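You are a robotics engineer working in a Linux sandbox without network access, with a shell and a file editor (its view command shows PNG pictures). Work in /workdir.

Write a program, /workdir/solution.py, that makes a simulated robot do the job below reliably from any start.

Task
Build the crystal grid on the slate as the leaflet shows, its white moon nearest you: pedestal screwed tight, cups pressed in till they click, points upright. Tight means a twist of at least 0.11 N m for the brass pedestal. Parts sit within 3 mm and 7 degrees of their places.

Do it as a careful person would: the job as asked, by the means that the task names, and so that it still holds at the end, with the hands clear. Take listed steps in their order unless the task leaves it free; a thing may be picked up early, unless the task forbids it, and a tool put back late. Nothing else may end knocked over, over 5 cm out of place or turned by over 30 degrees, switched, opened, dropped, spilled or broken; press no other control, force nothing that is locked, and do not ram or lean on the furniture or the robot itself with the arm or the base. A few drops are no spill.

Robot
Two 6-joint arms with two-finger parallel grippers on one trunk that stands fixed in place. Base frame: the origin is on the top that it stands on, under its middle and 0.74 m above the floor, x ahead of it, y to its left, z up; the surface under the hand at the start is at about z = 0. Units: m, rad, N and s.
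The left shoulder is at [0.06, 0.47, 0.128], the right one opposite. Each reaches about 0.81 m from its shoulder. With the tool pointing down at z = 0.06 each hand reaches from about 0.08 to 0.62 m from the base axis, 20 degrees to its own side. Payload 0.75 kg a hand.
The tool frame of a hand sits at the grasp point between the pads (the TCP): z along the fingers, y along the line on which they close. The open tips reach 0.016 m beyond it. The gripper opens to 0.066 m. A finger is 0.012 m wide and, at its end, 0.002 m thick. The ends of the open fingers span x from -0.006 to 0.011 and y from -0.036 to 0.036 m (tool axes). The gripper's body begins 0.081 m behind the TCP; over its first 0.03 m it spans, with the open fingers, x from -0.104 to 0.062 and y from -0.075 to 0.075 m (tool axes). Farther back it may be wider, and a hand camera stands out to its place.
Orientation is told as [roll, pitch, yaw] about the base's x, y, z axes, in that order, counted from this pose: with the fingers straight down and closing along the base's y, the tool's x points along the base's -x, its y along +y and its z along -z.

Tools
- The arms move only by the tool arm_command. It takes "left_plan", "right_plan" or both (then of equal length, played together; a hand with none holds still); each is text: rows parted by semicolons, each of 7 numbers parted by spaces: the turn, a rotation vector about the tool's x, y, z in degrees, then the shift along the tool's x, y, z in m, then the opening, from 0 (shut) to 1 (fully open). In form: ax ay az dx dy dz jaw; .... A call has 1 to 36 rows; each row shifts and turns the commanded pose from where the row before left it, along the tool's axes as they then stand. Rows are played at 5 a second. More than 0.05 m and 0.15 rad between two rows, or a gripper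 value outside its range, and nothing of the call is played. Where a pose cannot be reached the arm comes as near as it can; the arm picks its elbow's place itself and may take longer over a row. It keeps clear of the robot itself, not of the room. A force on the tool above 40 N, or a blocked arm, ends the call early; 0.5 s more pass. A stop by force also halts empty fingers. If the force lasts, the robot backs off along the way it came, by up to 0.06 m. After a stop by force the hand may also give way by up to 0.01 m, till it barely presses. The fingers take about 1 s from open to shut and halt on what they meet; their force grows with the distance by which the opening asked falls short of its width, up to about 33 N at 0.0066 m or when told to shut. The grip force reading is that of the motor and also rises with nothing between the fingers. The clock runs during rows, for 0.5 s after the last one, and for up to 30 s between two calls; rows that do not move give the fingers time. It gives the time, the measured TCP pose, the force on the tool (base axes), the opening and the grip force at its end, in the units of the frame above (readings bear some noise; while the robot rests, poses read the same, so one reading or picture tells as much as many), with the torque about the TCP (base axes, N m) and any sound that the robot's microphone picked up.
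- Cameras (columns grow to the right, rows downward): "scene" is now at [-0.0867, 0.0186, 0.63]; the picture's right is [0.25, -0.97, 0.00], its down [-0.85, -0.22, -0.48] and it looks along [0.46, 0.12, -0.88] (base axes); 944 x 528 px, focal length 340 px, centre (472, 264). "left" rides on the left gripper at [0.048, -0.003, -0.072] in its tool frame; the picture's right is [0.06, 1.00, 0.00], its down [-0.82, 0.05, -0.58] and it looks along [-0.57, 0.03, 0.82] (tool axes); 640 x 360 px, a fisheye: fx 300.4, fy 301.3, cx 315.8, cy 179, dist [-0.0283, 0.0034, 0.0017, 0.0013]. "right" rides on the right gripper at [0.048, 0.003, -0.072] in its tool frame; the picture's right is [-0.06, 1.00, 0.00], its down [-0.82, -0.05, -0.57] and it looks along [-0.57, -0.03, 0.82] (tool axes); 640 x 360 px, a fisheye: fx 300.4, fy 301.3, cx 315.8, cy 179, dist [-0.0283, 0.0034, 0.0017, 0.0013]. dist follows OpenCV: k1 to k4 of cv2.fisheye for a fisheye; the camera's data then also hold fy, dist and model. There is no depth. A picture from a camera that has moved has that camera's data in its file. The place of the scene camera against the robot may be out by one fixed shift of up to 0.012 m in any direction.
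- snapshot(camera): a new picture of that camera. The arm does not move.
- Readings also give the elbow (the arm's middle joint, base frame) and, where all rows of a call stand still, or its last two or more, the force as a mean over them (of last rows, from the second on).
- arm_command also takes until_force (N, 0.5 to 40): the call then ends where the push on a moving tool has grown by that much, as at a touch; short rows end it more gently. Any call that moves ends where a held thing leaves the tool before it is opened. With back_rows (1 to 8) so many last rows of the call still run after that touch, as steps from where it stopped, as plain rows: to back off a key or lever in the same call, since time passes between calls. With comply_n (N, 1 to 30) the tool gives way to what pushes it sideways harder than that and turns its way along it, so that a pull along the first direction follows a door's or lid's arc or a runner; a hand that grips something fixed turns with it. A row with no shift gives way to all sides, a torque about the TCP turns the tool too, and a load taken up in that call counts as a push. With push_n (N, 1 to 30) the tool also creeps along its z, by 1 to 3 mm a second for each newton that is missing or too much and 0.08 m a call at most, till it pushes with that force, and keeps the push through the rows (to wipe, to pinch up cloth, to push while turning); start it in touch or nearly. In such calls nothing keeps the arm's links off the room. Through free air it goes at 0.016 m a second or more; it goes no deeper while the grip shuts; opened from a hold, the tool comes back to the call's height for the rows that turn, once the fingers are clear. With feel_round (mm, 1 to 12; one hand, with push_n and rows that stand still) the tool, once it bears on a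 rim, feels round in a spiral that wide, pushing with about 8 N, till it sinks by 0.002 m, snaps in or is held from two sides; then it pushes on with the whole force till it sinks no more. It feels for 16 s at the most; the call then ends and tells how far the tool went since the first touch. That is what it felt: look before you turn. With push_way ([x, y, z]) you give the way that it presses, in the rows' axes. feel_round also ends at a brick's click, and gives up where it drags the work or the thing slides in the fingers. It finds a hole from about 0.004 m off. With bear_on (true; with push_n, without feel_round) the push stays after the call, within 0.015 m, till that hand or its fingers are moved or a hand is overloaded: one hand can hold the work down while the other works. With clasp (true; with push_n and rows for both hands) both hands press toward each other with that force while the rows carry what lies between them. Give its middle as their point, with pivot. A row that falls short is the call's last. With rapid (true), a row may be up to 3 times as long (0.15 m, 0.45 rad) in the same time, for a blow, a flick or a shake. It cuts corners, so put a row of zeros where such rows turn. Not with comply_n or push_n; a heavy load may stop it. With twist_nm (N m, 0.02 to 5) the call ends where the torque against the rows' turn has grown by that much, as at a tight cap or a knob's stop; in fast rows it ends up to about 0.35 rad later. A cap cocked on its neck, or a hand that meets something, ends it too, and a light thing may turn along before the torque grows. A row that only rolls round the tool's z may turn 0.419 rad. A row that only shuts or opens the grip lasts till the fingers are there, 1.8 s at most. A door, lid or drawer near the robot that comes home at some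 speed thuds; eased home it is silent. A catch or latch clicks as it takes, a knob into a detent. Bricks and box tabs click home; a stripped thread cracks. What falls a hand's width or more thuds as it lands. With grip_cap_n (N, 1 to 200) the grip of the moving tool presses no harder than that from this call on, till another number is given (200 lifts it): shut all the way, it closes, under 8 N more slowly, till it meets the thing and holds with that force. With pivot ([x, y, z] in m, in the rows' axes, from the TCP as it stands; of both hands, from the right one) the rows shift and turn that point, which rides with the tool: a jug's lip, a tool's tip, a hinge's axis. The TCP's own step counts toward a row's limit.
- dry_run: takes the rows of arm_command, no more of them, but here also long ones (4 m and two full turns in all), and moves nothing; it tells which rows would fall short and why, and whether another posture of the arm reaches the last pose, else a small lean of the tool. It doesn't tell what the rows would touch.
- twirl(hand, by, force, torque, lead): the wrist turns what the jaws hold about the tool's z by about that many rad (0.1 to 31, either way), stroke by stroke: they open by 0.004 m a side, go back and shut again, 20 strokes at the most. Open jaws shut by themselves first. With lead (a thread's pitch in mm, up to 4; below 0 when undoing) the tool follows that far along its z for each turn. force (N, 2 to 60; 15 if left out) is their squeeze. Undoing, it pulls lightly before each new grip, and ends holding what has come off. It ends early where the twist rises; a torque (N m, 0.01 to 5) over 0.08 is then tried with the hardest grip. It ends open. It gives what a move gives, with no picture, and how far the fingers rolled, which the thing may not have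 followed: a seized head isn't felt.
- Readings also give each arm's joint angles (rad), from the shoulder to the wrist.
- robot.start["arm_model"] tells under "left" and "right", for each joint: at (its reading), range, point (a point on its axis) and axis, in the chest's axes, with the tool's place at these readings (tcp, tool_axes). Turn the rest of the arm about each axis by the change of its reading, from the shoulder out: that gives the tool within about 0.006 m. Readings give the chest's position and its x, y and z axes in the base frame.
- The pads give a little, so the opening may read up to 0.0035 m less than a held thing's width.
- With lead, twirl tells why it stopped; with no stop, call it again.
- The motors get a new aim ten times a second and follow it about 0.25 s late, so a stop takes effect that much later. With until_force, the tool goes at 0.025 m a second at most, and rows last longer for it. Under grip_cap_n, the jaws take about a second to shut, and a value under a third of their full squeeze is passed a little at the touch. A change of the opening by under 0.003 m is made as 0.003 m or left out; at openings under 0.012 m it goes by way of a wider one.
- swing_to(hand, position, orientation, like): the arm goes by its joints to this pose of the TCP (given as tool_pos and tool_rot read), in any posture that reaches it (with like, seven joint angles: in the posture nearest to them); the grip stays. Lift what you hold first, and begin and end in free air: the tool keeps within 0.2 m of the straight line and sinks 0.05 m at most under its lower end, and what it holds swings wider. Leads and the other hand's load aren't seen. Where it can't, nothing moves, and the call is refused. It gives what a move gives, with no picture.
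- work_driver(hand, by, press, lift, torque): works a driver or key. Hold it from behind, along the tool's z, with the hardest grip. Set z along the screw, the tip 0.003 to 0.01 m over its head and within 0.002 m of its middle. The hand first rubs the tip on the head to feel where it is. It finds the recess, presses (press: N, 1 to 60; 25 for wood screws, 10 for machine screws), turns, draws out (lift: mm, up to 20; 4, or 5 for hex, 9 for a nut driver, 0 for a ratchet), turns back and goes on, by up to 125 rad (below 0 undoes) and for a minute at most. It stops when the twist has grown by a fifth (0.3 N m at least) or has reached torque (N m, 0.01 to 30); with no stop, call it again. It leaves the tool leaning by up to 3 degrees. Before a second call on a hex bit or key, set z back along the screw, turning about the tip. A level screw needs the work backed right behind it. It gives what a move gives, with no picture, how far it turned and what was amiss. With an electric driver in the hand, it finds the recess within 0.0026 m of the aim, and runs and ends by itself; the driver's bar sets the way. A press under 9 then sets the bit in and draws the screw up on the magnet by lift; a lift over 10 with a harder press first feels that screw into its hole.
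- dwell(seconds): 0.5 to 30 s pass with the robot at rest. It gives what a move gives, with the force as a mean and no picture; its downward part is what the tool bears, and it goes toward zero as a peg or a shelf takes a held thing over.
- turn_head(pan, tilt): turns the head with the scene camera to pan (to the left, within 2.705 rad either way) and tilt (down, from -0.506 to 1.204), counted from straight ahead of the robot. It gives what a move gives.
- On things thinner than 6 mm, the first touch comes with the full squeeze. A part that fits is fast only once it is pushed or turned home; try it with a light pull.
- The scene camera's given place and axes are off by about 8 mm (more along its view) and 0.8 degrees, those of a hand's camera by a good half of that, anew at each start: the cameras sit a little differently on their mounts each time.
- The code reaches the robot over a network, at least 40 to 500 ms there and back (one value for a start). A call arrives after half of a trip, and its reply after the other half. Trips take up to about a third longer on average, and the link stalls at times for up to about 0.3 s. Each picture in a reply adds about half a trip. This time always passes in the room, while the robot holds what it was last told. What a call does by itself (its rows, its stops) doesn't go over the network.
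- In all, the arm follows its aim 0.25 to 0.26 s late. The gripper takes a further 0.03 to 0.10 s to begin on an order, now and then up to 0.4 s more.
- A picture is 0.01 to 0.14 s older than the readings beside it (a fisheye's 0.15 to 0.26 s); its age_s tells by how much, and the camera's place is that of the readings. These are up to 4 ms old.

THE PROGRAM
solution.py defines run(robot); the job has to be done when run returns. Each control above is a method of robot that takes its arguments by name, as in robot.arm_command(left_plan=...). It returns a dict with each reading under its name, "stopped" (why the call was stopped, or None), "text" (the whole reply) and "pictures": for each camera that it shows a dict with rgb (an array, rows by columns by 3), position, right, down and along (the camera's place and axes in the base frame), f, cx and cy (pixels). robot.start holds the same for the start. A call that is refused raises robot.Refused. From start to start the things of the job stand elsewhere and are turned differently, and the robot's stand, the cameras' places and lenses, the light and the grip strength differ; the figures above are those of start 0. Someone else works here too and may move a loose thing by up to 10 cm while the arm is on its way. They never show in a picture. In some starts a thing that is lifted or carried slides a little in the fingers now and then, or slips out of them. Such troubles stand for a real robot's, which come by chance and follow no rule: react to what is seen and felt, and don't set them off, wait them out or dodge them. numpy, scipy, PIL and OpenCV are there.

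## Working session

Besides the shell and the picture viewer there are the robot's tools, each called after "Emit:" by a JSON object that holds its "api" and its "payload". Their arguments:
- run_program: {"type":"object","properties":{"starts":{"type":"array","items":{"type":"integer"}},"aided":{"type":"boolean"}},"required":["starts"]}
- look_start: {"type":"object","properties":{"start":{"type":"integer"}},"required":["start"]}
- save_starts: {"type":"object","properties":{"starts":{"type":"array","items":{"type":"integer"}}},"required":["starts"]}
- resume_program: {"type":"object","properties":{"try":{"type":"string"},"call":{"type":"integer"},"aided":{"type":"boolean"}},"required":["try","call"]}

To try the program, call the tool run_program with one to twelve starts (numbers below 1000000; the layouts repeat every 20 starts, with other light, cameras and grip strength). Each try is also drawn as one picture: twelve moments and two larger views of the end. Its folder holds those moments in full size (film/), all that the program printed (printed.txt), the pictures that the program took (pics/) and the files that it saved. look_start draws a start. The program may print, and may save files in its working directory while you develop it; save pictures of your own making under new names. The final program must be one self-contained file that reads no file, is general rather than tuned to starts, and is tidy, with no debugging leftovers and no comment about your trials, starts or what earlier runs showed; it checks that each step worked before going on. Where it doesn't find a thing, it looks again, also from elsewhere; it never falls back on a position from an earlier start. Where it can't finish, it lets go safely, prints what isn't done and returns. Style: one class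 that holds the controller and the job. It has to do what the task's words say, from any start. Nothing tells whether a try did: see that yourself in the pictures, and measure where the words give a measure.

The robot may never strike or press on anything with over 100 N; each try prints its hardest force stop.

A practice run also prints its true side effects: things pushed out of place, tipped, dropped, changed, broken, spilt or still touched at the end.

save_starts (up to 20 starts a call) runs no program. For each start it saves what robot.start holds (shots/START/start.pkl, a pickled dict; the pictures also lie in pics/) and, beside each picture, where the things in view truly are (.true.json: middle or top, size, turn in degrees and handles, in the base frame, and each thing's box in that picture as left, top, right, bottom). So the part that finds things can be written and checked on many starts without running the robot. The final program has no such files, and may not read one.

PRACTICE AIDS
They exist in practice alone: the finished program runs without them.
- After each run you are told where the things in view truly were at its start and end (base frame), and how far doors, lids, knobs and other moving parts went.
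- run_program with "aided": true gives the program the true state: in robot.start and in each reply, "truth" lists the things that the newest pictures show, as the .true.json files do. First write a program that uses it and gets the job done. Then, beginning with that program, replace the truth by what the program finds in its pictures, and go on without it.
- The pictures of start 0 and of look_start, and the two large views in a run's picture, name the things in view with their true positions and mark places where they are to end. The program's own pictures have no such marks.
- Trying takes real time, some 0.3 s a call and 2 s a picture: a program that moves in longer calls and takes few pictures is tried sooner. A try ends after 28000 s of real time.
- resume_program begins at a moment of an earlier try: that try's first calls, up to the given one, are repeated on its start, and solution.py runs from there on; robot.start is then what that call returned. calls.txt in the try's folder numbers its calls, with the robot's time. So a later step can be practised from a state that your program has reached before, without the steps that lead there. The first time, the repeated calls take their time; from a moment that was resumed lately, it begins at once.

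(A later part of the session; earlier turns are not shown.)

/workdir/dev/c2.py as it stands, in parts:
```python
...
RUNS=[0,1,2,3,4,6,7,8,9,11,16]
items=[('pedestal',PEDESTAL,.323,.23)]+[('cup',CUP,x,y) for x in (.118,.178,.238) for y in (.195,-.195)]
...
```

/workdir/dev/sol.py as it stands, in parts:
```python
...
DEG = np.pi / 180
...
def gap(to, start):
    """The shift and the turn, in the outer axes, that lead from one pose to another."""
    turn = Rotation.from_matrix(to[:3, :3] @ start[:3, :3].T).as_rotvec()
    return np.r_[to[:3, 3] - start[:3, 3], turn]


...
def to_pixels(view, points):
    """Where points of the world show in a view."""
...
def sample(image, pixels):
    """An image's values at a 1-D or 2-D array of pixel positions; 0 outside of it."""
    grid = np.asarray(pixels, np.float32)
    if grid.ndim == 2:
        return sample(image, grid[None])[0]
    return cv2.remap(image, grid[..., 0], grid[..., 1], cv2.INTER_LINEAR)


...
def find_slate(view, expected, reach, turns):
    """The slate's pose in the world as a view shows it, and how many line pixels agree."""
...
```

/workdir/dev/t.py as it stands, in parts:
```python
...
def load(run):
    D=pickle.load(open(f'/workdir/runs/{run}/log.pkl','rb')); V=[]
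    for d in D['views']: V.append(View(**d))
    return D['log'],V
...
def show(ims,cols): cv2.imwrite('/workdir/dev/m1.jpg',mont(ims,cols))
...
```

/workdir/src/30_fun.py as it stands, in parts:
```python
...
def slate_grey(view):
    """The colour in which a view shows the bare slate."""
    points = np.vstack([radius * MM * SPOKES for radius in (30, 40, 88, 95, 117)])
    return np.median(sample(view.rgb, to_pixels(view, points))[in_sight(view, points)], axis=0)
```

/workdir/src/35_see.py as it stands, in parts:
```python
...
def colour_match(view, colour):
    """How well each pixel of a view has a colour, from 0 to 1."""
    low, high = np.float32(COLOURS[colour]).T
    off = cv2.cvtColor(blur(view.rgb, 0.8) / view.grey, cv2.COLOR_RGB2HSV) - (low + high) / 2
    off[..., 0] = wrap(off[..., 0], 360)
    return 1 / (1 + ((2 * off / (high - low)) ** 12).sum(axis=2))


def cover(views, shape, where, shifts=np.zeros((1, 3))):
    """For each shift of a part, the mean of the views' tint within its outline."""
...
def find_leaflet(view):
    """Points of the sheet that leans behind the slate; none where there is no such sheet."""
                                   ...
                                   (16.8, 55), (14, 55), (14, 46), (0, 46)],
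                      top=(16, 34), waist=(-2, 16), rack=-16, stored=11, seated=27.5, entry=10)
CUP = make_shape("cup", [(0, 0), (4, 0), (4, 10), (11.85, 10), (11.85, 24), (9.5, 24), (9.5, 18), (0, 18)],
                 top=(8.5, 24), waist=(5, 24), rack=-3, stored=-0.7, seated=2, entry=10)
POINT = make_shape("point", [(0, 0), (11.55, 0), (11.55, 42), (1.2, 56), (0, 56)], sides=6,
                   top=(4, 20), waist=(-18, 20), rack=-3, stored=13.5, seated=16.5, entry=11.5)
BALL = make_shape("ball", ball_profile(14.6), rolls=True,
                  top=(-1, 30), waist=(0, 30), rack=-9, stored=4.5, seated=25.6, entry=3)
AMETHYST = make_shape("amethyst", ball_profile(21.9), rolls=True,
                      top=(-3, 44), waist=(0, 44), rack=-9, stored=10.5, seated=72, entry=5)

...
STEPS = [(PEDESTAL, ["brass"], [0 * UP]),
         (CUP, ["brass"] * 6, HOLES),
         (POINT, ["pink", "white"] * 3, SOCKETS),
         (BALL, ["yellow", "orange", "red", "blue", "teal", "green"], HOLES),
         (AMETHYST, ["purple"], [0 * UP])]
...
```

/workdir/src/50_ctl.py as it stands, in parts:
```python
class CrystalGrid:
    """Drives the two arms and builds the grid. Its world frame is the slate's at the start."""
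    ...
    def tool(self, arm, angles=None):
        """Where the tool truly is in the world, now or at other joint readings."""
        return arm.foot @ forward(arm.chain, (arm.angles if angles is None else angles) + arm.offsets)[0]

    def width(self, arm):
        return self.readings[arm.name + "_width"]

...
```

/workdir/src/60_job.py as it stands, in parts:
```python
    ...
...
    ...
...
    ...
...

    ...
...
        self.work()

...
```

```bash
        return make_view(picture, tool @ arm.mount, grey=arm.grey, tool=tool, width=self.width(arm))

    def calibrate(self, arm):
        """Learns the arm's and its camera's errors from views of the slate."""
        sightings, greys, foot, errors = [], [], arm.foot, np.zeros(len(ARM_DOUBT))

        def adopt(values):
            arm.foot = nudge(np.eye(4), values[:6]) @ foot
            arm.offsets = np.r_[0, values[6:11]]
            arm.mount = nudge(arm.given_mount, values[11:])

        def misses(step):
            adopt(errors + step)
            return np.concatenate([(errors + step) / ARM_DOUBT] + [
                gap(camera @ inv(arm.mount), self.tool(arm, angles)) * trust
                / np.repeat([0.15 * MM, 0.05 * DEG], 3) for angles, camera, trust in sightings])

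        for x, y, z, yaw, roll, pitch in CALIBRATION_POSES:
            self.move(arm, hand_pose((x, y * arm.side, z), yaw * arm.side, (roll * arm.side, pitch)), rest=2)
            view = self.look(arm)
            slate, agreeing = find_slate(view, self.slate, 0.06, np.arange(-2, 3) * 3 * DEG)
            if agreeing > 500 and (len(sightings) < 4 or norm(slate[:3, 3]) < 5 * MM):
                view.pose = inv(slate) @ view.pose
                sightings.append((arm.angles, view.pose, min(1.0, agreeing / 2000)))
                greys.append(slate_grey(view))
                for _ in range(3):
                    value, jacobian = slopes(misses, len(errors))
                    errors -= np.linalg.lstsq(jacobian, value, rcond=None)[0]
                adopt(errors)
            print(arm.name, agreeing, gap(slate, np.eye(4)) * U, round((misses(0) ** 2).sum())) #DBG
        if len(sightings) < 5 or norm(misses(0)) > 30:
            adopt(0 * errors)
            raise Setback(f"the {arm.name} hand does not see the slate clearly")
        arm.grey = np.median(greys, axis=0)

    # ------------------------------------------------------------ moving about

    def surroundings(self, without=None):
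        """Points on everything that the hands have to keep clear of, and the level below it."""
        carried = [without] + [arm.part for arm in self.arms.values()]
        points = [self.fixtures, self.leaflet, apply(self.slate, disc(SLATE_RADIUS, 0))]
        points += [apply(part.where, part.shape.skin) for part in self.parts
                   if part.where is not None and not any(part is other for other in carried)]
        floor = min(MAT_LEVEL, apply(without.where, without.shape.skin)[:, 2].min()) if without else MAT_LEVEL
        return cKDTree(np.vstack(points), balanced_tree=False), max(floor, TABLE_LEVEL)

    def gaps(self, balls, tools, surroundings):
        """How far each ball of a hand is from the surroundings at some tool poses."""
        tree, floor = surroundings
        middles = np.array([apply(tool, balls[:, :3]) for tool in tools])
        distances = tree.query(middles, distance_upper_bound=0.04)[0]
        return np.minimum(distances, middles[..., 2] - floor) - balls[:, 3]

    def choose(self, arm, tools, opening, without=None, extra=0):
        """Which of some tool poses is the handiest that is within reach and clear of things."""
        costs = np.array([3 * tilt_of(tool @ FINGERS_DOWN) + 0.3 * abs(wrap(yaw_of(tool) - self.bearing(arm, tool)))
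                          if tool[2, 2] < -0.7 else np.inf for tool in tools]) + extra
        balls, surroundings = hand_balls(opening), self.surroundings(without)
        best, least = None, 10
        for index in np.argsort(costs):
            if costs[index] > least:
                break
            way_in = [drawn_back(tools[index], distance) for distance in (0, 10 * MM, 25 * MM)]
            cost = costs[index] + crowding(self.gaps(balls, way_in, surroundings).min(axis=0))
            if cost < least and all(self.posture(arm, tool) is not None for tool in way_in[::2]):
                best, least = index, cost
        if best is None:
            raise Setback(f"the {arm.name} hand does not get there")
        print('  choose %.2f of %.2f lean %.0f yaw %.0f' % (costs[best], least, tilt_of(tools[best] @ FINGERS_DOWN) / DEG, wrap(yaw_of(tools[best]) - self.bearing(arm, tools[best])) / DEG)) #DBG
        return best

    def ease(self, arm, tool):
        """The pose leant toward or away from the shoulder by as little as it takes to reach it."""
        across = pose(turn=UP * self.bearing(arm, tool))[:3, 1]
        for lean in sorted(np.arange(-42, 43, 3) * DEG, key=abs):
            leant = nudge(tool, np.r_[0, 0, 0, across * lean])
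            if self.posture(arm, leant) is not None:
                return leant
        raise Setback(f"the {arm.name} arm does not reach there")

    def travel(self, arm, goal, rest=2):
        """Takes the hand and its load up, across as low as is clear, and down to a pose."""
        goal, balls, surroundings = self.ease(arm, goal), hand_balls(self.width(arm)), self.surroundings()
        if arm.part:
            balls = np.vstack([balls, np.c_[apply(arm.held, arm.part.shape.skin[:150]), np.zeros(150)]])
        end = self.posture(arm, goal)
        count = int(max(norm(gap(goal, self.tool(arm))[:3]) / 0.025, np.abs(end - arm.angles).max() / 0.1)) + 2
        path = [self.tool(arm, angles) for angles in np.linspace(arm.angles, end, count)]
        levels = np.linspace(path[0][2, 3], goal[2, 3], count)
        for plateau in np.arange(min(levels.min(), 0.15), 0.16, 0.008):
            route = [raised(tool, max(level, plateau) - tool[2, 3]) for tool, level in zip(path, levels)]
            if self.gaps(balls, route, surroundings).min() > 14 * MM:
                break
        self.move(arm, *(self.ease(arm, tool) for tool in route), goal, rest=rest)

    def parking(self, arm):
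        return arm.foot @ hand_pose(PARKING * (1, arm.side, 1))

    def park(self, arm):
        if not arm.parked:
            self.travel(arm, self.parking(arm))
            arm.parked = True

E
cat > src/60_job.py <<'E'
    # ------------------------------------------------------------ keeping track of things

    def lose(self, part):
        part.where, part.strayed, part.done = None, True, False

    def track_slate(self, view, reach=0.0):
        """Follows the slate, which is loose, and the parts on it; tells whether it was seen."""
        slate, agreeing = find_slate(view, self.slate, reach, np.arange(-10, 10) * 3 * DEG)
        print('  slate', gap(slate, np.eye(4)) * U, agreeing) #DBG
        seen = agreeing > (500 if view.bend else 250)
        if seen and (view.bend or norm(apply(slate, HOLES) - apply(self.slate, HOLES), axis=1).max() > 8 * MM):
            self.slate = pose(slate[:3, 3], UP * yaw_of(slate))
            for part in self.parts:
                if part.done or part.fixed:
                    part.where = self.slate @ part.seat
        return seen

    def tinted(self, view, part):
        """Rates a view's pixels: 1 with a part's colour, -0.5 without, 0 where other things are."""
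        view.tint = 1.5 * colour_match(view, part.colour) - 0.5
        others = [apply(other.where, 1.1 * other.shape.skin) for other in self.parts
                  if other is not part and other.where is not None]
        for points in filter(len, others + [apply(self.slate, MOON), self.leaflet]):
            cv2.fillConvexPoly(view.tint, cv2.convexHull(np.round(to_pixels(view, points)).astype(np.int32)), 0)
        return view

    def spot(self, view, part):
        """Looks all over a view for a part's colour, and notes roughly where it is."""
        start = pose(UP * part.shape.stored)
        shifts = grid(3 * MM, 0.39, 0.55, 0) - 0.03 * AHEAD
        pixels = to_pixels(view, apply(start, shifts)).reshape(261, -1, 2)
        shifts = shifts[sample(self.tinted(view, part).tint, pixels).ravel() > 0.2][:9000]
        if len(shifts):
            turns = [start] + [start @ pose(turn=90 * DEG * spoke) for spoke in SPOKES[:6 * part.strayed]]
            where, = best_shifts(cover, [view], part.shape, turns, shifts, 1)
            print('  spot', part.name, where[:3, 3] / MM, '%.2f' % cover([view], part.shape, where)[0]) #DBG
            if cover([view], part.shape, where)[0] > 0.25:
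                part.where = where

    def lost_parts(self):
        """The parts to look for, those with the most telling colours first."""
        carried = [arm.part for arm in self.arms.values()]
        lost = [part for part in self.parts if part.where is None and not any(part is other for other in carried)]
        return sorted(lost, key=lambda part: part.colour == "brass")

    def survey(self):
        """Checks from the head that the parts are where they were, and finds those that aren't."""
        for arm in self.arms.values():
            self.park(arm)
        view = self.look()
        self.tag(what='scene') #DBG
        self.track_slate(view, 0.12)
        for part in self.parts:
            if part.where is not None and not part.fixed:
                nearby = grid(2 * MM, 4 * MM, 4 * MM, 0)
                if cover([self.tinted(view, part)], part.shape, part.where, nearby).max() < 0.1:
                    print('  gone', part.name) #DBG
                    self.lose(part)
        for part in self.lost_parts():
            self.spot(view, part)

    def scout(self, wanted):
        """Looks over the table with each hand in turn, till the wanted parts are found."""
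        for arm, (x, y) in itertools.product(self.arms.values(), LOOKOUTS):
            if all(part.where is not None for part in wanted):
                return
            self.park(self.other(arm))
            view = self.view_of(arm, np.array([x, y * arm.side, 0]), 0.15, 0)
            for part in self.lost_parts():
                self.spot(view, part)
        missing = [part.name for part in wanted if part.where is None]
        if missing:
            raise Setback("not to be seen: " + ", ".join(missing))

    def view_of(self, arm, position, distance, aside):
        """Looks at a position with a hand, from above and from a little to one side."""
        tools = [drawn_back(tool, distance, aside) for tool in tools_at(position)]
        self.travel(arm, tools[self.choose(arm, tools, arm.opening)])
        return self.look(arm)

    def study(self, arm, part):
        """Measures a part's pose: by one view where it stands as expected, else by three."""
        shape, views = part.shape, []
        for aside in (-0.06, 0.06, 0):
            views.append(self.tinted(self.view_of(arm, part.where[:3, 3], 0.075, aside * arm.side), part))
            self.tag(what='far', where=part.where) #DBG
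            if not part.strayed:
                where, score = search_part(views, shape, spins(shape, part.where),
                                           grid(1.2 * MM, 12 * MM, 12 * MM, 0), spread((3, 3, 0.3), (0.5, 0.5, 5)))
                print('  far ', gap(where, part.where) * U, '%.2f %.2f' % (score, cover(views, shape, where)[0])); self.tag(where=where) #DBG
                if score > GOOD_LIKENESS:
                    break
                part.strayed = True
        else:
            where, score = search_fallen_part(views, shape, part.where[:3, 3])
            print('  STUDY', part.name, where[:3, 3] / MM, 'tilt %.0f' % (tilt_of(where) / DEG), '%.2f %.2f' % (score, cover(views, shape, where)[0])); self.tag(what='study', where=where, rough=part.where) #DBG
        if score < FAIR_LIKENESS or cover(views, shape, where)[0] < -0.2:
            self.lose(part)
            raise Setback("it is not where it was seen")
        part.where = pose(where[:3, 3]) if shape.rolls else where
        return views

    def check_hold(self, arm):
        """Measures how a part lies in the fingers, where it may have slid; gives the view."""
        view, shape = self.look(arm), arm.part.shape
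        doubt = spread((2, 0.5, 2), (0.5, 4, 0.5), view.tool)
        where, score = search_part([view], shape, [view.tool @ arm.held], grid(MM, 0, 0, 0), doubt)
        slid = [view.tool @ pose(PADS, LEFT * pitch * DEG) @ pose(-PADS) @ spun
                for pitch in range(-30, 31, 6) for spun in spins(shape, arm.held)[::4]]
        shifts = grid(1.2 * MM, 12 * MM, 0, 12 * MM) @ view.tool[:3, :3].T
        elsewhere, other_score = search_part([view], shape, slid, shifts, doubt, 4)
        print('  held', gap(FINGERS_DOWN @ arm.held, np.eye(4))[:3] / MM, '->', gap(inv(view.tool) @ where, arm.held) * U, '%.2f' % score, '|', gap(inv(view.tool) @ elsewhere, arm.held) * U, '%.2f' % other_score, 'w %.1f' % (view.width * 1e3), 'SLID' if other_score > 1.2 * score else ''); self.tag(what='held', where=where, elsewhere=elsewhere, held=arm.held) #DBG
        arm.held = inv(view.tool) @ (elsewhere if other_score > 1.2 * score else where)
        return view

    # ------------------------------------------------------------ taking a part

    def take(self, arm, part, held, views):
        """From close by, measures a part once more and grips it in the given way."""
        shape, views = part.shape, views + [self.look(arm)]
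        where, _ = search_part(views, shape, [part.where], grid(1.2 * MM, 4 * MM, 4 * MM, 4 * MM),
                               spread(3, 5 if part.strayed else (0.5, 0.5, 5)))
        print('  near', gap(where, part.where) * U, '%.2f' % likeness(views[-1:], shape, where)[0]); self.tag(what='near', where=where) #DBG
        if likeness(views[-1:], shape, where)[0] < FAIR_LIKENESS:
            raise Setback("it has moved")
        goal = where @ inv(held)
        self.move(arm, goal, speed=0.05)
        self.settle(arm, goal, 0.8 * MM)
        self.say('at grasp', arm, goal) #DBG
        self.grip(arm, 0)
        self.say('gripped', arm, goal) #DBG
        if not 12 * MM < self.width(arm) < shape.top[1] + 4 * MM:
            raise Setback("the fingers missed it")
        arm.part, arm.held, part.where = part, held.copy(), None
        arm.held[[0, 2], 3] = (inv(self.tool(arm)) @ where)[[0, 2], 3]

    def pick(self, arm, part, views):
        shape = part.shape
        ways = ways_to_hold(shape, np.arange(-180, 180, 6) * DEG, (0, 3 * MM))
        tools = [part.where @ inv(held) for held in ways]
        extra = [awkwardness(shape, held) + self.chance.uniform(0, 0.3 * part.setbacks) for held in ways]
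        width = (shape.waist if 45 < tilt_of(part.where) / DEG < 135 else shape.top)[1]
        arm.opening = width + (12 if part.strayed else 18) * MM
        best = self.choose(arm, tools, arm.opening, part, extra)
        print('  grip pitch %.0f cost %.2f' % (pitch_of(ways[best]) / DEG, extra[best])) #DBG
        self.travel(arm, drawn_back(tools[best], 25 * MM))
        self.take(arm, part, ways[best], views)
        self.move(arm, raised(self.tool(arm), 20 * MM), speed=0.05, free=False)

    def plan_meeting(self, giver, taker, held):
        """Postures in which one hand offers its part over the slate and the other looks at it."""
        taking = giver.held @ inv(held)
        plans = []
        for lean, yaw, wrist, other_wrist in itertools.product(
                np.arange(-60, 61, 20) * DEG, (-0.4, 0, 0.4), (1, -1), (1, -1)):
            turn = Rotation.align_vectors([-giver.side * LEFT, -UP],
                                          unit(np.array([UP - taking[:3, 2], UP + taking[:3, 2] + 0.2 * AHEAD * (taking[2, 2] < -0.95)])))[0]
            offer = (pose(MEETING, UP * yaw) @ pose(turn=LEFT * lean) @ pose(turn=turn.as_rotvec())
                     @ pose(-giver.held[:3, 3]))
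            postures = [self.posture(giver, drawn_back(offer, back), wrist) for back in (0, 0.05)]
            postures += [self.posture(taker, drawn_back(offer @ taking, *back), other_wrist)
                         for back in ((0.07, 0.04), (0, 0))]
            if all(angles is not None for angles in postures):
                strain = sum(abs(angles[3]) + 1 / abs(np.sin(angles[4])) for angles in postures)
                plans.append((strain, postures[0], postures[2]))
        if not plans:
            raise Setback("the hands do not meet")
        print('  meeting', len(plans), min(plans, key=lambda plan: plan[0])) #DBG
        return min(plans, key=lambda plan: plan[0])[1:]

    def hand_over(self, giver):
        """Passes a part to the other hand, which takes it by its top."""
        part, shape, taker = giver.part, giver.part.shape, self.other(giver)
        self.travel(giver, hand_pose(MEETING + LEFT * giver.side * 0.1, yaw_of(self.tool(giver))))
        self.check_hold(giver)
        self.grip(taker, shape.top[1] + 12 * MM)
        holding, taking = hand_balls(self.width(giver)), hand_balls(taker.opening)

        def cost(held):
            middles = apply(giver.held @ inv(held), taking[:, :3])
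            gaps = norm(middles[:, None] - holding[:, :3], axis=2) - holding[:, 3] - taking[:, 3:]
            return crowding(gaps.min(axis=1)) + awkwardness(shape, held)

        held = min(ways_to_hold(shape, np.arange(-18, 19, 9) * DEG), key=cost)
        print('  handover cost %.2f' % cost(held), 'pitch %.0f %.0f' % (pitch_of(giver.held) / DEG, pitch_of(held) / DEG), giver.held[:3, 2]) #DBG
        offering, looking = self.plan_meeting(giver, taker, held)
        try:
            self.swing(giver, offering)
            self.swing(taker, looking)
            self.check_hold(giver)
            views = [self.look(taker)]
            expected = self.tool(giver) @ giver.held
            shifts = grid(1.2 * MM, 12 * MM, 12 * MM, 0) @ views[0].tool[:3, :3].T
            part.where, score = search_part(views, shape, [expected], shifts, spread((3, 3, 1), 3, views[0].tool))
            print('  offered', gap(part.where, expected) * U, '%.2f' % score); self.tag(what='offered', where=part.where, expected=expected) #DBG
            part.strayed = True
            self.move(taker, drawn_back(part.where @ inv(held), 30 * MM), speed=0.1, rest=2)
            self.take(taker, part, held, views)
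            self.look(); self.tag(what='both'); self.look(giver); self.tag(what='both') #DBG
            giver.part = None
        finally:
            part.where = None
            self.part_hands()

    def part_hands(self):
        """After a meeting, the empty hand draws back and parks; the other one points down again."""
        for arm in sorted(self.arms.values(), key=lambda arm: arm.part is not None):
            if arm.part:
                self.swing(arm, self.posture(arm, hand_pose(MEETING, self.bearing(arm, pose(MEETING)))))
            else:
                self.grip(arm, max(arm.opening, self.width(arm) + 14 * MM))
                self.move(arm, drawn_back(self.tool(arm), 0.05), speed=0.06)
                self.swing(arm, self.posture(arm, self.parking(arm)))
                arm.parked = True

    # ------------------------------------------------------------ seating a part

    def seating(self, arm):
        """The handiest pose of the held part in its seat, in the slate's frame."""
        part, shape, seat = arm.part, arm.part.shape, self.slate @ arm.part.seat
        if shape.rolls:
            tools = tools_at(seat[:3, 3], arm.held[:3, 3])
        else:
            tools = [seat @ pose(turn=UP * spin * DEG) @ inv(arm.held)
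                     for spin in range(0, 360, 60 if shape is POINT else 15)]
        extra = self.chance.uniform(0, 0.3 * part.setbacks, len(tools))
        best = self.choose(arm, [raised(tool, 3 * MM) for tool in tools], self.width(arm) + 14 * MM, extra=extra)
        return inv(self.slate) @ tools[best] @ arm.held

    def line_up(self, arm):
        """Holds the part just over its seat; gives the tool's pose for the seated part."""
        place, shape = self.seating(arm), arm.part.shape
        self.travel(arm, raised(self.slate @ place @ inv(arm.held), shape.entry + 18 * MM))
        view = self.check_hold(arm)
        if not self.track_slate(view):
            self.survey()
            raise Setback("the slate is not where it was")
        goal = self.slate @ (self.seating(arm) if shape.rolls else place) @ inv(arm.held)
        self.move(arm, raised(goal, shape.entry + 3 * MM), speed=0.05)
        self.settle(arm, raised(goal, shape.entry + 2.5 * MM), 1.2 * MM if shape.rolls else 0.6 * MM)
        self.say('lined up', arm, goal) #DBG
        return goal

    def height_over(self, arm, goal):
        return self.tool(arm)[2, 3] - goal[2, 3]

    def sink(self, arm, goal):
        """Lets the part down into its seat, and rocks it where it catches."""
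        shape, height, catches = arm.part.shape, self.height_over(arm, goal), 0
        while height > shape.sunk and catches < 4:
            self.move(arm, raised(goal, max(height - 4 * MM, -MM) - catches * 1.5 * MM), speed=0.015, free=False)
            self.say('sink', arm, goal) #DBG
            if self.height_over(arm, goal) > max(height - MM, shape.sunk):
                catches += 1
                low = raised(goal, height - (2 + catches) * MM)
                rocking = [np.r_[SPOKES[3 * k % 12] * catches * 0.6 * MM, UP * 3 * DEG * (-1) ** k] for k in range(8)]
                self.move(arm, *(nudge(low, step) for step in rocking), low, free=False)
                self.say('rock', arm, goal) #DBG
            height = self.height_over(arm, goal)
        if height > max(shape.sunk, 6 * MM):
            raise Setback("it does not go into its seat")

    def let_go(self, arm):
        arm.part = None
        self.press(arm, self.tool(arm), 0)
        self.grip(arm, self.width(arm) + 15 * MM)

    def click_in(self, arm, goal):
        """Presses the cup ever harder; tells whether it was heard to click."""
        clicks = self.clicks
        self.sink(arm, goal)
        for force in (12, 18, 24, 30):
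            if self.clicks == clicks:
                self.press(arm, raised(goal, MM), force - 3, force)
                self.say('press %d' % force, arm, goal) #DBG
        return self.clicks > clicks

    def screw_down(self, arm):
        """Turns the pedestal clockwise, stroke by stroke, till the twist shows that it is tight."""
        twists = []
        for _ in range(7):
            self.play(arm, [np.r_[arm.aim[:5], 2.8]] * 2)
            self.track_slate(self.look(arm))
            goal = self.over_pedestal(arm) @ pose(turn=-UP * 2.8)
            self.settle(arm, goal)
            self.grip(arm, 0)
            if self.width(arm) < PEDESTAL.top[1] - 6 * MM:
                raise Setback("the fingers missed it")
            while arm.angles[5] > -2.55:
                rising = len(twists) > 8 and max(twists[-2:]) > np.median(twists) + 0.06
                goal = nudge(goal, np.r_[0, 0, 0, 0, 0, -0.05 if rising else -0.21])
                goal[:2, 3] = (goal[:2, 3] + self.tool(arm)[:2, 3]) / 2
                self.move(arm, raised(goal, self.height_over(arm, goal) - 2 * MM), free=False)
                twists.append(self.readings[arm.name + "_ft_torque"][2])
                if rising and np.mean(twists[-2:]) > np.median(twists) + 0.19:
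                    print(twists[-30:], np.median(twists)) #DBG
                    self.say('tight', arm, goal) #DBG
                    return self.let_go(arm)
            self.say('stroke', arm, goal) #DBG
            self.let_go(arm)
        raise Setback("it does not get tight")

    def over_pedestal(self, arm):
        height = PEDESTAL.seated + PEDESTAL.top[0] + PADS[2] + 1.5 * MM
        return hand_pose(apply(self.slate, UP * height), self.bearing(arm, self.slate))

    def in_seat(self, part, where):
        seat = self.slate @ part.seat
        return norm(where[:3, 3] - seat[:3, 3]) < 3 * MM and (part.shape.rolls or tilt_of(where) < 7 * DEG)

    def inspect(self, arm, part):
        """Draws the hand back and looks whether the part sits in its seat."""
        self.move(arm, self.ease(arm, drawn_back(self.tool(arm), 0.05)), speed=0.07, rest=2)
        view = self.tinted(self.look(arm), part)
        self.track_slate(view)
        where, score = search_part([view], part.shape, [self.slate @ part.seat],
                                   grid(1.2 * MM, 5 * MM, 5 * MM, 0), spread((2, 2, 0.3), 1))
        print('  PUT', gap(where, self.slate @ part.seat) * U, '%.2f %.2f' % (score, cover([view], part.shape, where)[0])); self.tag(what='put', where=where) #DBG
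        if score < FAIR_LIKENESS or not self.in_seat(part, where):
            raise Setback("it is not seen in its seat")

    # ------------------------------------------------------------ the job

    def carrier(self, part):
        return next((arm for arm in self.arms.values() if arm.part is part), None)

    def install(self, part):
        """Brings a part from wherever it is now into its seat, and fastens it there."""
        shape, arm = part.shape, self.carrier(part)
        if arm is None:
            self.scout([part])
            arm = self.arms["left" if part.where[1, 3] > 0 else "right"]
            if part.setbacks % 3 == 2 and abs(part.where[1, 3]) < SLATE_RADIUS:
                arm = self.other(arm)
            self.park(self.other(arm))
            views = self.study(arm, part)
            if shape is not PEDESTAL and self.in_seat(part, part.where) and (shape is not CUP or part.fixed):
                return
            if not part.fixed:
                self.pick(arm, part, views)
        if not part.fixed:
            if not shape.rolls and (pitch_of(arm.held) > 32 * DEG or part.setbacks % 4 == 3):
                self.hand_over(arm)
                arm = self.other(arm)
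            goal = self.line_up(arm)
            if shape is CUP:
                part.fixed = self.click_in(arm, goal)
            else:
                self.sink(arm, goal)
                part.fixed = shape is PEDESTAL
            part.where = self.slate @ part.seat
            self.let_go(arm)
        if shape is CUP and not part.fixed:
            raise Setback("it did not click")
        if shape is PEDESTAL:
            self.screw_down(arm)
        self.inspect(arm, part)

    def recover(self):
        """Frees the hands after a setback and, unless they still hold the part, looks around."""
        for arm in self.arms.values():
            if not arm.parked:
                if not arm.part:
                    self.grip(arm, max(arm.opening, self.width(arm) + 15 * MM))
                back = raised if arm.part else drawn_back
                self.move(arm, self.ease(arm, back(self.tool(arm), 0.04)), speed=0.06, free=False)
                if not arm.aim_known:
                    self.swing(arm, arm.angles)
        if not any(arm.part for arm in self.arms.values()):
            self.survey()

    def get_ready(self):
        """Finds the slate, calibrates the arms, and finds the parts and what stands around them."""
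        for arm in self.arms.values():
            self.swing(arm, self.posture(arm, self.parking(arm)))
        self.call("turn_head", pan=0.0, tilt=1.1)
        self.head.foot = np.eye(4)
        view = self.look()
        slate, agreeing = find_slate(view, pose((0.25, 0, -TABLE_LEVEL)), 0.25, np.arange(-10, 10) * 3 * DEG)
        print(agreeing, slate[:3, 3] / MM) #DBG
        if agreeing < 250:
            raise Setback("the slate is not to be seen")
        self.head.foot, view.pose = inv(slate), inv(slate) @ view.pose
        self.head.grey = view.grey = slate_grey(view)
        if sample(colour_match(view, "white"), to_pixels(view, MOON)).mean() < 0.1:
            raise Setback("the slate's moon is not nearest to the robot")
        self.leaflet = find_leaflet(view)
        print('leaflet', self.leaflet.min(axis=0) / MM, self.leaflet.max(axis=0) / MM) #DBG
        base = inv(pose((*slate[:2, 3], -TABLE_LEVEL), UP * yaw_of(slate)))
        for arm in self.arms.values():
            arm.foot = base
            self.calibrate(arm)
            self.move(arm, self.parking(arm), rest=2)
            arm.parked = True
        self.survey()
        self.scout(self.parts)
        self.note_fixtures(base)
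        self.share_out_seats()

    def note_fixtures(self, base):
        """Notes the robot's mast and feet, and the racks under the rows of parts."""
        mast = [apply(base, 0.035 * SPOKES + UP * height) for height in np.arange(0, 0.4, 0.01)]
        feet = [apply(base, disc(radius, height) + arm.chain.points[0] * (1, 1, 0))
                for arm in self.arms.values() for radius, height in ((0.1, 0.02), (0.07, 0.08))]
        racks = [disc(20 * MM, one.shape.rack) + between * (1, 1, 0)
                 for one, other in itertools.combinations_with_replacement(self.parts, 2)
                 if one.shape is other.shape and norm(gap(one.where, other.where)[:3]) < 0.09
                 for between in np.linspace(one.where[:3, 3], other.where[:3, 3], 5)]
        points = np.vstack(mast + feet + racks)
        self.fixtures = points[np.unique(np.round(points / (2 * MM)), axis=0, return_index=True)[1]]

    def share_out_seats(self):
        """Among parts that are alike, gives each the seat that makes the ways shortest."""
        places = [part.where for part in self.parts]
        ways = [[norm(other.where[:2, 3] - part.seat[:2, 3]) ** 2 + 9 * (other.name != part.name)
                 for other in self.parts] for part in self.parts]
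        for part, index in zip(self.parts, linear_sum_assignment(ways)[1]):
            part.where = places[index]

    def next_part(self):
        """Of the first step that isn't done: a part that is in hand or astray, or a near one."""
        waiting = [part for part in self.parts if not part.done]
        busy = sum(arm.side for arm in self.arms.values() if not arm.parked)
        return min((part for part in waiting if part.shape is waiting[0].shape), default=None, key=lambda part: (
            not self.carrier(part), not part.strayed, part.where is None or part.where[1, 3] * busy < 0))

    def build(self):
        self.get_ready()
        self.work()

    def work(self):
        upset = False
        while part := self.next_part():
            self.now = part.name; print('==', part.name, len(self.log)) #DBG
            try:
                if upset:
                    upset = False
                    self.recover()
                    continue
                self.install(part)
                part.done = True
                if not self.next_part():
                    self.survey()
            except Setback as setback:
                print(f"The {part.name}: {setback}.")
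                part.setbacks, part.strayed, upset = part.setbacks + 1, True, True
                if part.setbacks > 9:
                    return

E
python3 - <<'E'
import re
p='/workdir/src/30_fun.py'; s=open(p).read()
s=s.replace('''def hand_pose(''','''def disc(radius, level):
    """Points on the top and down the side of a round slab."""
    points = grid(2 * MM, radius, radius, 6 * MM) + UP * (level - 6 * MM)
    depth = np.minimum(radius - norm(points[:, :2], axis=1), level + MM - points[:, 2])
    return points[(depth >= 0) & (depth < 2 * MM)]


def hand_pose(''',1)
open(p,'w').write(s)
p='/workdir/src/20_const.py'; s=open(p).read()
s=s.rstrip('\n')+'''
LOOKOUTS = [(0.1, 0.3), (0.05, 0.12), (-0.1, 0.1), (-0.25, 0.16), (-0.08, 0.28)]
MEETING = np.array([-0.02, 0.0, 0.15])

'''
open(p,'w').write(s)
p='/workdir/dev/hook.py'; s=open(p).read()
s=s.replace("('SETBACK', 'Traceback', 'PUT False', 'leant', 'Not done', 'complete')","('The ', 'Traceback', 'STUDY', 'SLID', 'Not done', 'DROP')").replace("line[-300:]","line[-400:]")
s=s.replace("for a, b in vars(self).items() if a not in ('robot', 'log', 'views', 'readings', 'start_view')}","for a, b in vars(self).items() if a not in ('robot', 'log', 'views', 'readings')}")
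open(p,'w').write(s)
E
grep -h "heard" runs/014_start1/dbg.txt | sort | uniq -c | sort -rn | head -4 | cut -c1-200; cat runs/01[34]_*/dbg.txt | grep -o "heard[^']*" | sed 's/[0-9.]//g' | sort | uniq -c
```

```text
      1   [333] arm_command None ['heard: snap']
      1   [308] arm_command None ['heard: snap']
      1   [285] arm_command None ['heard: snap']
      1   [262] arm_command None ['heard: snap']
     62 heard: snap
     11 heard: thud
      3 heard: thud, thud
```

```bash
cd /workdir && python3 - <<'E'
def sub(p,*pairs):
    s=open(p).read()
    for a,b in pairs:
        assert a in s,a
        s=s.replace(a,b)
    open(p,'w').write(s)
open('/workdir/dev/ed.py','w').write('''def sub(p,*pairs):
    p='/workdir/'+p; s=open(p).read()
    for a,b in pairs:
        assert s.count(a)==1,(s.count(a),a)
        s=s.replace(a,b)
    open(p,'w').write(s)
def fun(p,name,text):
    """replace a function/method by new text"""
    import re
    p='/workdir/'+p; s=open(p).read()
    m=re.search(r'^( *)def '+name+r'\\(',s,re.M); n=len(m.group(1))
    e=re.compile(r'\\n+ {0,%d}[^ \\n]'%n).search(s,m.end())
    e=e.start() if e else len(s.rstrip('\\n'))
    open(p,'w').write(s[:m.start()]+text.strip('\\n')+s[e:] if text else s[:m.start()].rstrip('\\n')+s[e:])
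''')
sub('src/35_see.py',('seated=27.5, entry=10','seated=27.5, entry=10, sunk=5.5'),('seated=2, entry=10','seated=2, entry=10, sunk=4.5'),('entry=11.5','entry=11.5, sunk=3.5'),('entry=3)','entry=3, sunk=2)'),('entry=5)','entry=5, sunk=2)'))
sub('src/50_ctl.py',('''        carried = [without] + [arm.part for arm in self.arms.values()]
''',''),('not any(part is other for other in carried)]','part is not without]'))
E
cat > dev/hook.py <<'E'

import pickle, time, traceback, io, builtins
np.set_printoptions(precision=1, suppress=True, linewidth=200)
U = np.array([1e3] * 3 + [180 / np.pi] * 3)
RESUME = None
_dbg = []
def print(*a, **k):
    line = ' '.join(map(str, a)); _dbg.append(line)
    if any(w in line for w in ('The ', 'Traceback', 'STUDY', 'Not done', 'DROP')): builtins.print(line[-400:] if 'Trace' in line else line[:130])
SHAPES = {s.name: s for s, _, _ in STEPS}
def dumps(x):
    f = io.BytesIO()
    class P(pickle.Pickler):
        def persistent_id(self, o): return o.name if isinstance(o, SimpleNamespace) and hasattr(o, 'skin') else None
    P(f).dump(x); return f.getvalue()
def loads(b):
    class P(pickle.Unpickler):
        def persistent_load(self, n): return SHAPES[n]
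    return P(io.BytesIO(b)).load()
class Dev(CrystalGrid):
    def __init__(self, robot):
        self.log = []; self.views = []
        if RESUME is None: return super().__init__(robot)
        self.restore(*RESUME); self.robot = robot; self.readings.update(robot.start)
    def restore(self, run, call, D=None):
        D = D or pickle.load(open(f'/workdir/runs/{run}/log.pkl', 'rb')); self.log = D['log'][:call]; self.views = []
        CrystalGrid.__init__(self, SimpleNamespace(start=pickle.load(open('/workdir/shots/0/start.pkl', 'rb'))))
        for e in self.log: self.readings.update(e['o'])
        old = loads(D['log'][call]['before'] if call < len(D['log']) and 'before' in D['log'][call] else D['last'] if 'last' in D else self.log[-1]['state'])
        for n, a in self.arms.items(): old['arms'][n] = SimpleNamespace(**{**vars(a), **vars(old['arms'][n])})
        for p, q in zip(old.get('parts', []), self.parts): vars(p).update({**vars(q), **vars(p)})
        vars(self).update(old); vars(self).update(D.get('big', {}))
    def call(self, control, **k):
        before = dumps(self.state())
        o = super().call(control, **k)
        self.log.append(dict(control=control, k=k, o={a: b for a, b in o.items() if a != 'pictures'}, before=before))
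        ex = [l for l in o['text'].split('\n') if not l.startswith(('left_', 'right_', 'chest', 'clock', 'head pan', 'taken', 'left joints', 'right joints'))]
        if ex or o.get('stopped'): print('  [%d]' % len(self.log), control, ex)
        return o
    def state(self): return {a: b for a, b in vars(self).items() if a not in ('robot', 'log', 'views', 'readings', 'fixtures', 'leaflet')}
    def look(self, arm=None):
        v = super().look(arm)
        self.views.append(dict(call=len(self.log), name=arm.name if arm else 'scene',
            png=cv2.imencode('.png', v.rgb.astype(np.uint8))[1], **{a: b for a, b in vars(v).items() if np.size(b) < 1000}))
        return v
    def say(self, t, arm, g):
        r, n = self.readings, arm.name
        print('%4d %5.0fs' % (len(self.log), r['clock']), t, gap(self.tool(arm), g) * U, 'F', r[n + '_force'], r[n + '_ft_torque'][2], 'w %.1f' % (self.width(arm) * 1e3), r[n + '_grasp_force'])
    def tag(self, **k):
        if self.views: self.views[-1].update(k, part=getattr(self, 'now', None))
    def truth(self, name): return [t for t in self.readings.get('truth', []) if name in t['name']]
    def save(self): pickle.dump(dict(log=self.log, views=self.views, last=dumps(self.state()), big=dict(fixtures=self.fixtures, leaflet=self.leaflet)), open('log.pkl', 'wb'))
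def run(robot):
    job = Dev(robot)
    try: experiment(job)
    except BaseException: print(traceback.format_exc())
    finally:
        job.save(); open('dbg.txt', 'w').write('\n'.join(_dbg) + '\n')
E
cat > dev/build.sh <<'E'
#!/bin/bash
# usage: build.sh [experiment file]
cd /workdir
cat src/*.py dev/hook.py > dev/sol.py
if [ -n "$1" ]; then cat dev/sol.py $1 > solution.py; else cat src/*.py | grep -v '#DBG' > solution.py; fi
python3 -c "import solution"
E
cat > dev/full.py <<'E'
def experiment(j): j.build()
E
dev/build.sh dev/full.py
cat >> dev/t.py <<'E'

from builtins import print
sol.print=print
np.set_printoptions(precision=1)
def job(run,call):
    j=Dev.__new__(Dev); j.restore(run,call); return j
E
cat > dev/d1.py <<'E'
from c2 import *
import time
sol.print=lambda *a:None
for r in RUNS:
    log,V=load(f'014_start{r}'); j=job(f'014_start{r}',39)
    S=[v for v in V if v.name=='scene']; v=S[1]; v.grey=slate_grey(v); t=time.time()
    j.leaflet=find_leaflet(v); moon=sample(colour_match(v,'white'),to_pixels(v,MOON)).mean()
    out=[]
    for p in j.lost_parts():
        j.spot(v,p)
        if p.where is None: out.append(p.name+' MISSING'); continue
        n,_,x,y=min([i for i in items if i[1] is p.shape and (i[0] in p.name or i[0]=='amethyst')],key=lambda i:norm(p.where[:2,3]-(i[2]-.218,i[3])))
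        out.append('%s%.0f/%.0f'%(p.name[0],norm(p.where[:2,3]-(x-.218,y))*1e3,100*cover([v],p.shape,p.where)[0]))
    print(r,'%.1fs moon %.2f'%(time.time()-t,moon),find_slate(v,np.eye(4),.12,np.arange(-10,10)*3*DEG)[1],j.leaflet.min(0)[:2]*1e3,round(j.leaflet.max(0)[1]*1e3),' '.join(out))
E
cd dev; python3 d1.py
```

```text
0 2.9s moon 0.41 1353 [ 181.1 -151. ] 265 p2/76 w7/33 p1/61 white point MISSING p9/47 white point MISSING y2/71 o1/63 r1/58 b4/49 t4/46 g3/58 p2/58 b3/62 b1/82 b1/74 b1/80 b2/77 b2/69 b1/62
1 3.2s moon 0.40 1539 [ 191.1 -175. ] 241 p2/77 w2/44 p2/60 white point MISSING p5/56 white point MISSING y2/65 o1/62 r4/61 b4/42 t2/56 g3/60 p4/57 b5/54 b1/63 b1/64 b1/64 b2/65 b1/67 b1/57
2 3.0s moon 0.40 1747 [ 203.1 -177. ] 239 p2/76 w3/38 p2/65 white point MISSING p5/60 white point MISSING y2/66 o1/72 r1/57 b2/46 t2/57 g3/57 p6/51 b3/62 b1/79 b2/71 b2/66 b1/68 b1/70 b1/63
3 3.0s moon 0.40 1403 [ 187.1 -179. ] 237 p2/73 w2/48 p1/61 w387/39 p9/48 white point MISSING y1/68 o1/70 r2/51 b2/41 t3/44 g3/56 p6/46 b3/59 b1/79 b1/75 b2/75 b1/69 b1/73 b1/66
4 3.5s moon 0.42 1386 [ 195.1 -211. ] 205 p2/71 w11/40 p1/61 w387/30 p9/43 white point MISSING y1/71 o5/61 r4/54 b4/37 t4/43 g3/52 p4/53 b5/58 b2/85 b2/77 b2/74 b2/71 b1/68 b1/71
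6 3.3s moon 0.39 2103 [ 185.1 -179. ] 237 p2/76 w4/43 p1/60 white point MISSING p5/55 white point MISSING y1/77 o1/82 r4/55 b4/51 t2/56 g3/61 p4/55 b5/59 b1/74 b2/76 b1/73 b1/67 b1/70 b1/61
7 3.0s moon 0.38 2122 [ 197.1 -231.2] 185 p2/77 w2/44 p2/62 white point MISSING p9/48 white point MISSING y1/76 o1/85 r1/63 b2/42 t2/57 g3/62 p5/62 b5/59 b1/79 b2/75 b1/85 b1/77 b1/75 b1/65
8 2.9s moon 0.41 1303 [ 187.1 -224. ] 192 p2/78 w389/39 p1/62 w1/35 p9/48 white point MISSING y3/65 o1/82 r4/55 b1/41 t2/61 g3/53 p4/52 b4/58 b1/82 b1/75 b2/79 b2/72 b2/68 b4/64
9 3.0s moon 0.39 1767 [ 185.1 -187. ] 229 p2/71 w14/29 p6/59 white point MISSING p14/38 white point MISSING y1/81 o5/63 r3/61 b4/48 t2/51 g3/65 p4/57 b3/63 b1/71 b1/78 b1/73 b1/74 b1/68 b1/70
11 3.2s moon 0.39 1730 [ 199.1 -135. ] 281 p2/77 w1/43 p3/61 white point MISSING p9/50 white point MISSING y1/57 o1/81 r3/62 b2/41 t2/62 g3/59 p4/55 b5/57 b1/74 b1/69 b2/72 b1/71 b1/62 b1/58
16 3.2s moon 0.42 1324 [ 181.1 -199. ] 217 p2/72 w387/45 p3/59 w2/39 p1/48 w382/30 y1/82 o5/50 r3/60 b2/38 t2/53 g3/57 p4/55 b5/54 b1/68 b1/60 b2/69 b2/67 b2/64 b2/58
```

```bash
cd /workdir/dev && cat > d2.py <<'E'
from c2 import *
ims=[]
for r in (0,9):
    log,V=load(f'014_start{r}'); j=job(f'014_start{r}',39)
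    S=[v for v in V if v.name=='scene']; v=S[1]; v.grey=slate_grey(v); j.leaflet=find_leaflet(v)
    rgb=v.rgb
    for k,c in ((None,0),(8,0),(7,0)):
        v.rgb=rgb; v.rgb=rgb/v.grey*90 if k is None else np.dstack([(j.tinted(v,j.parts[k]).tint+.5)*170]*3)
        a,b=to_pixels(v,np.array([[0.21,0,0],[-.14,0,0]]))[:,1].astype(int)
        ims.append(cv2.resize(np.clip(v.rgb,0,255).astype(np.uint8)[a:b,250:720,::-1],None,fx=2,fy=2,interpolation=0))
show([ims[i] for i in (0,3,1,4,2,5)],2)
E
python3 d2.py
```

```text
(no output)
```

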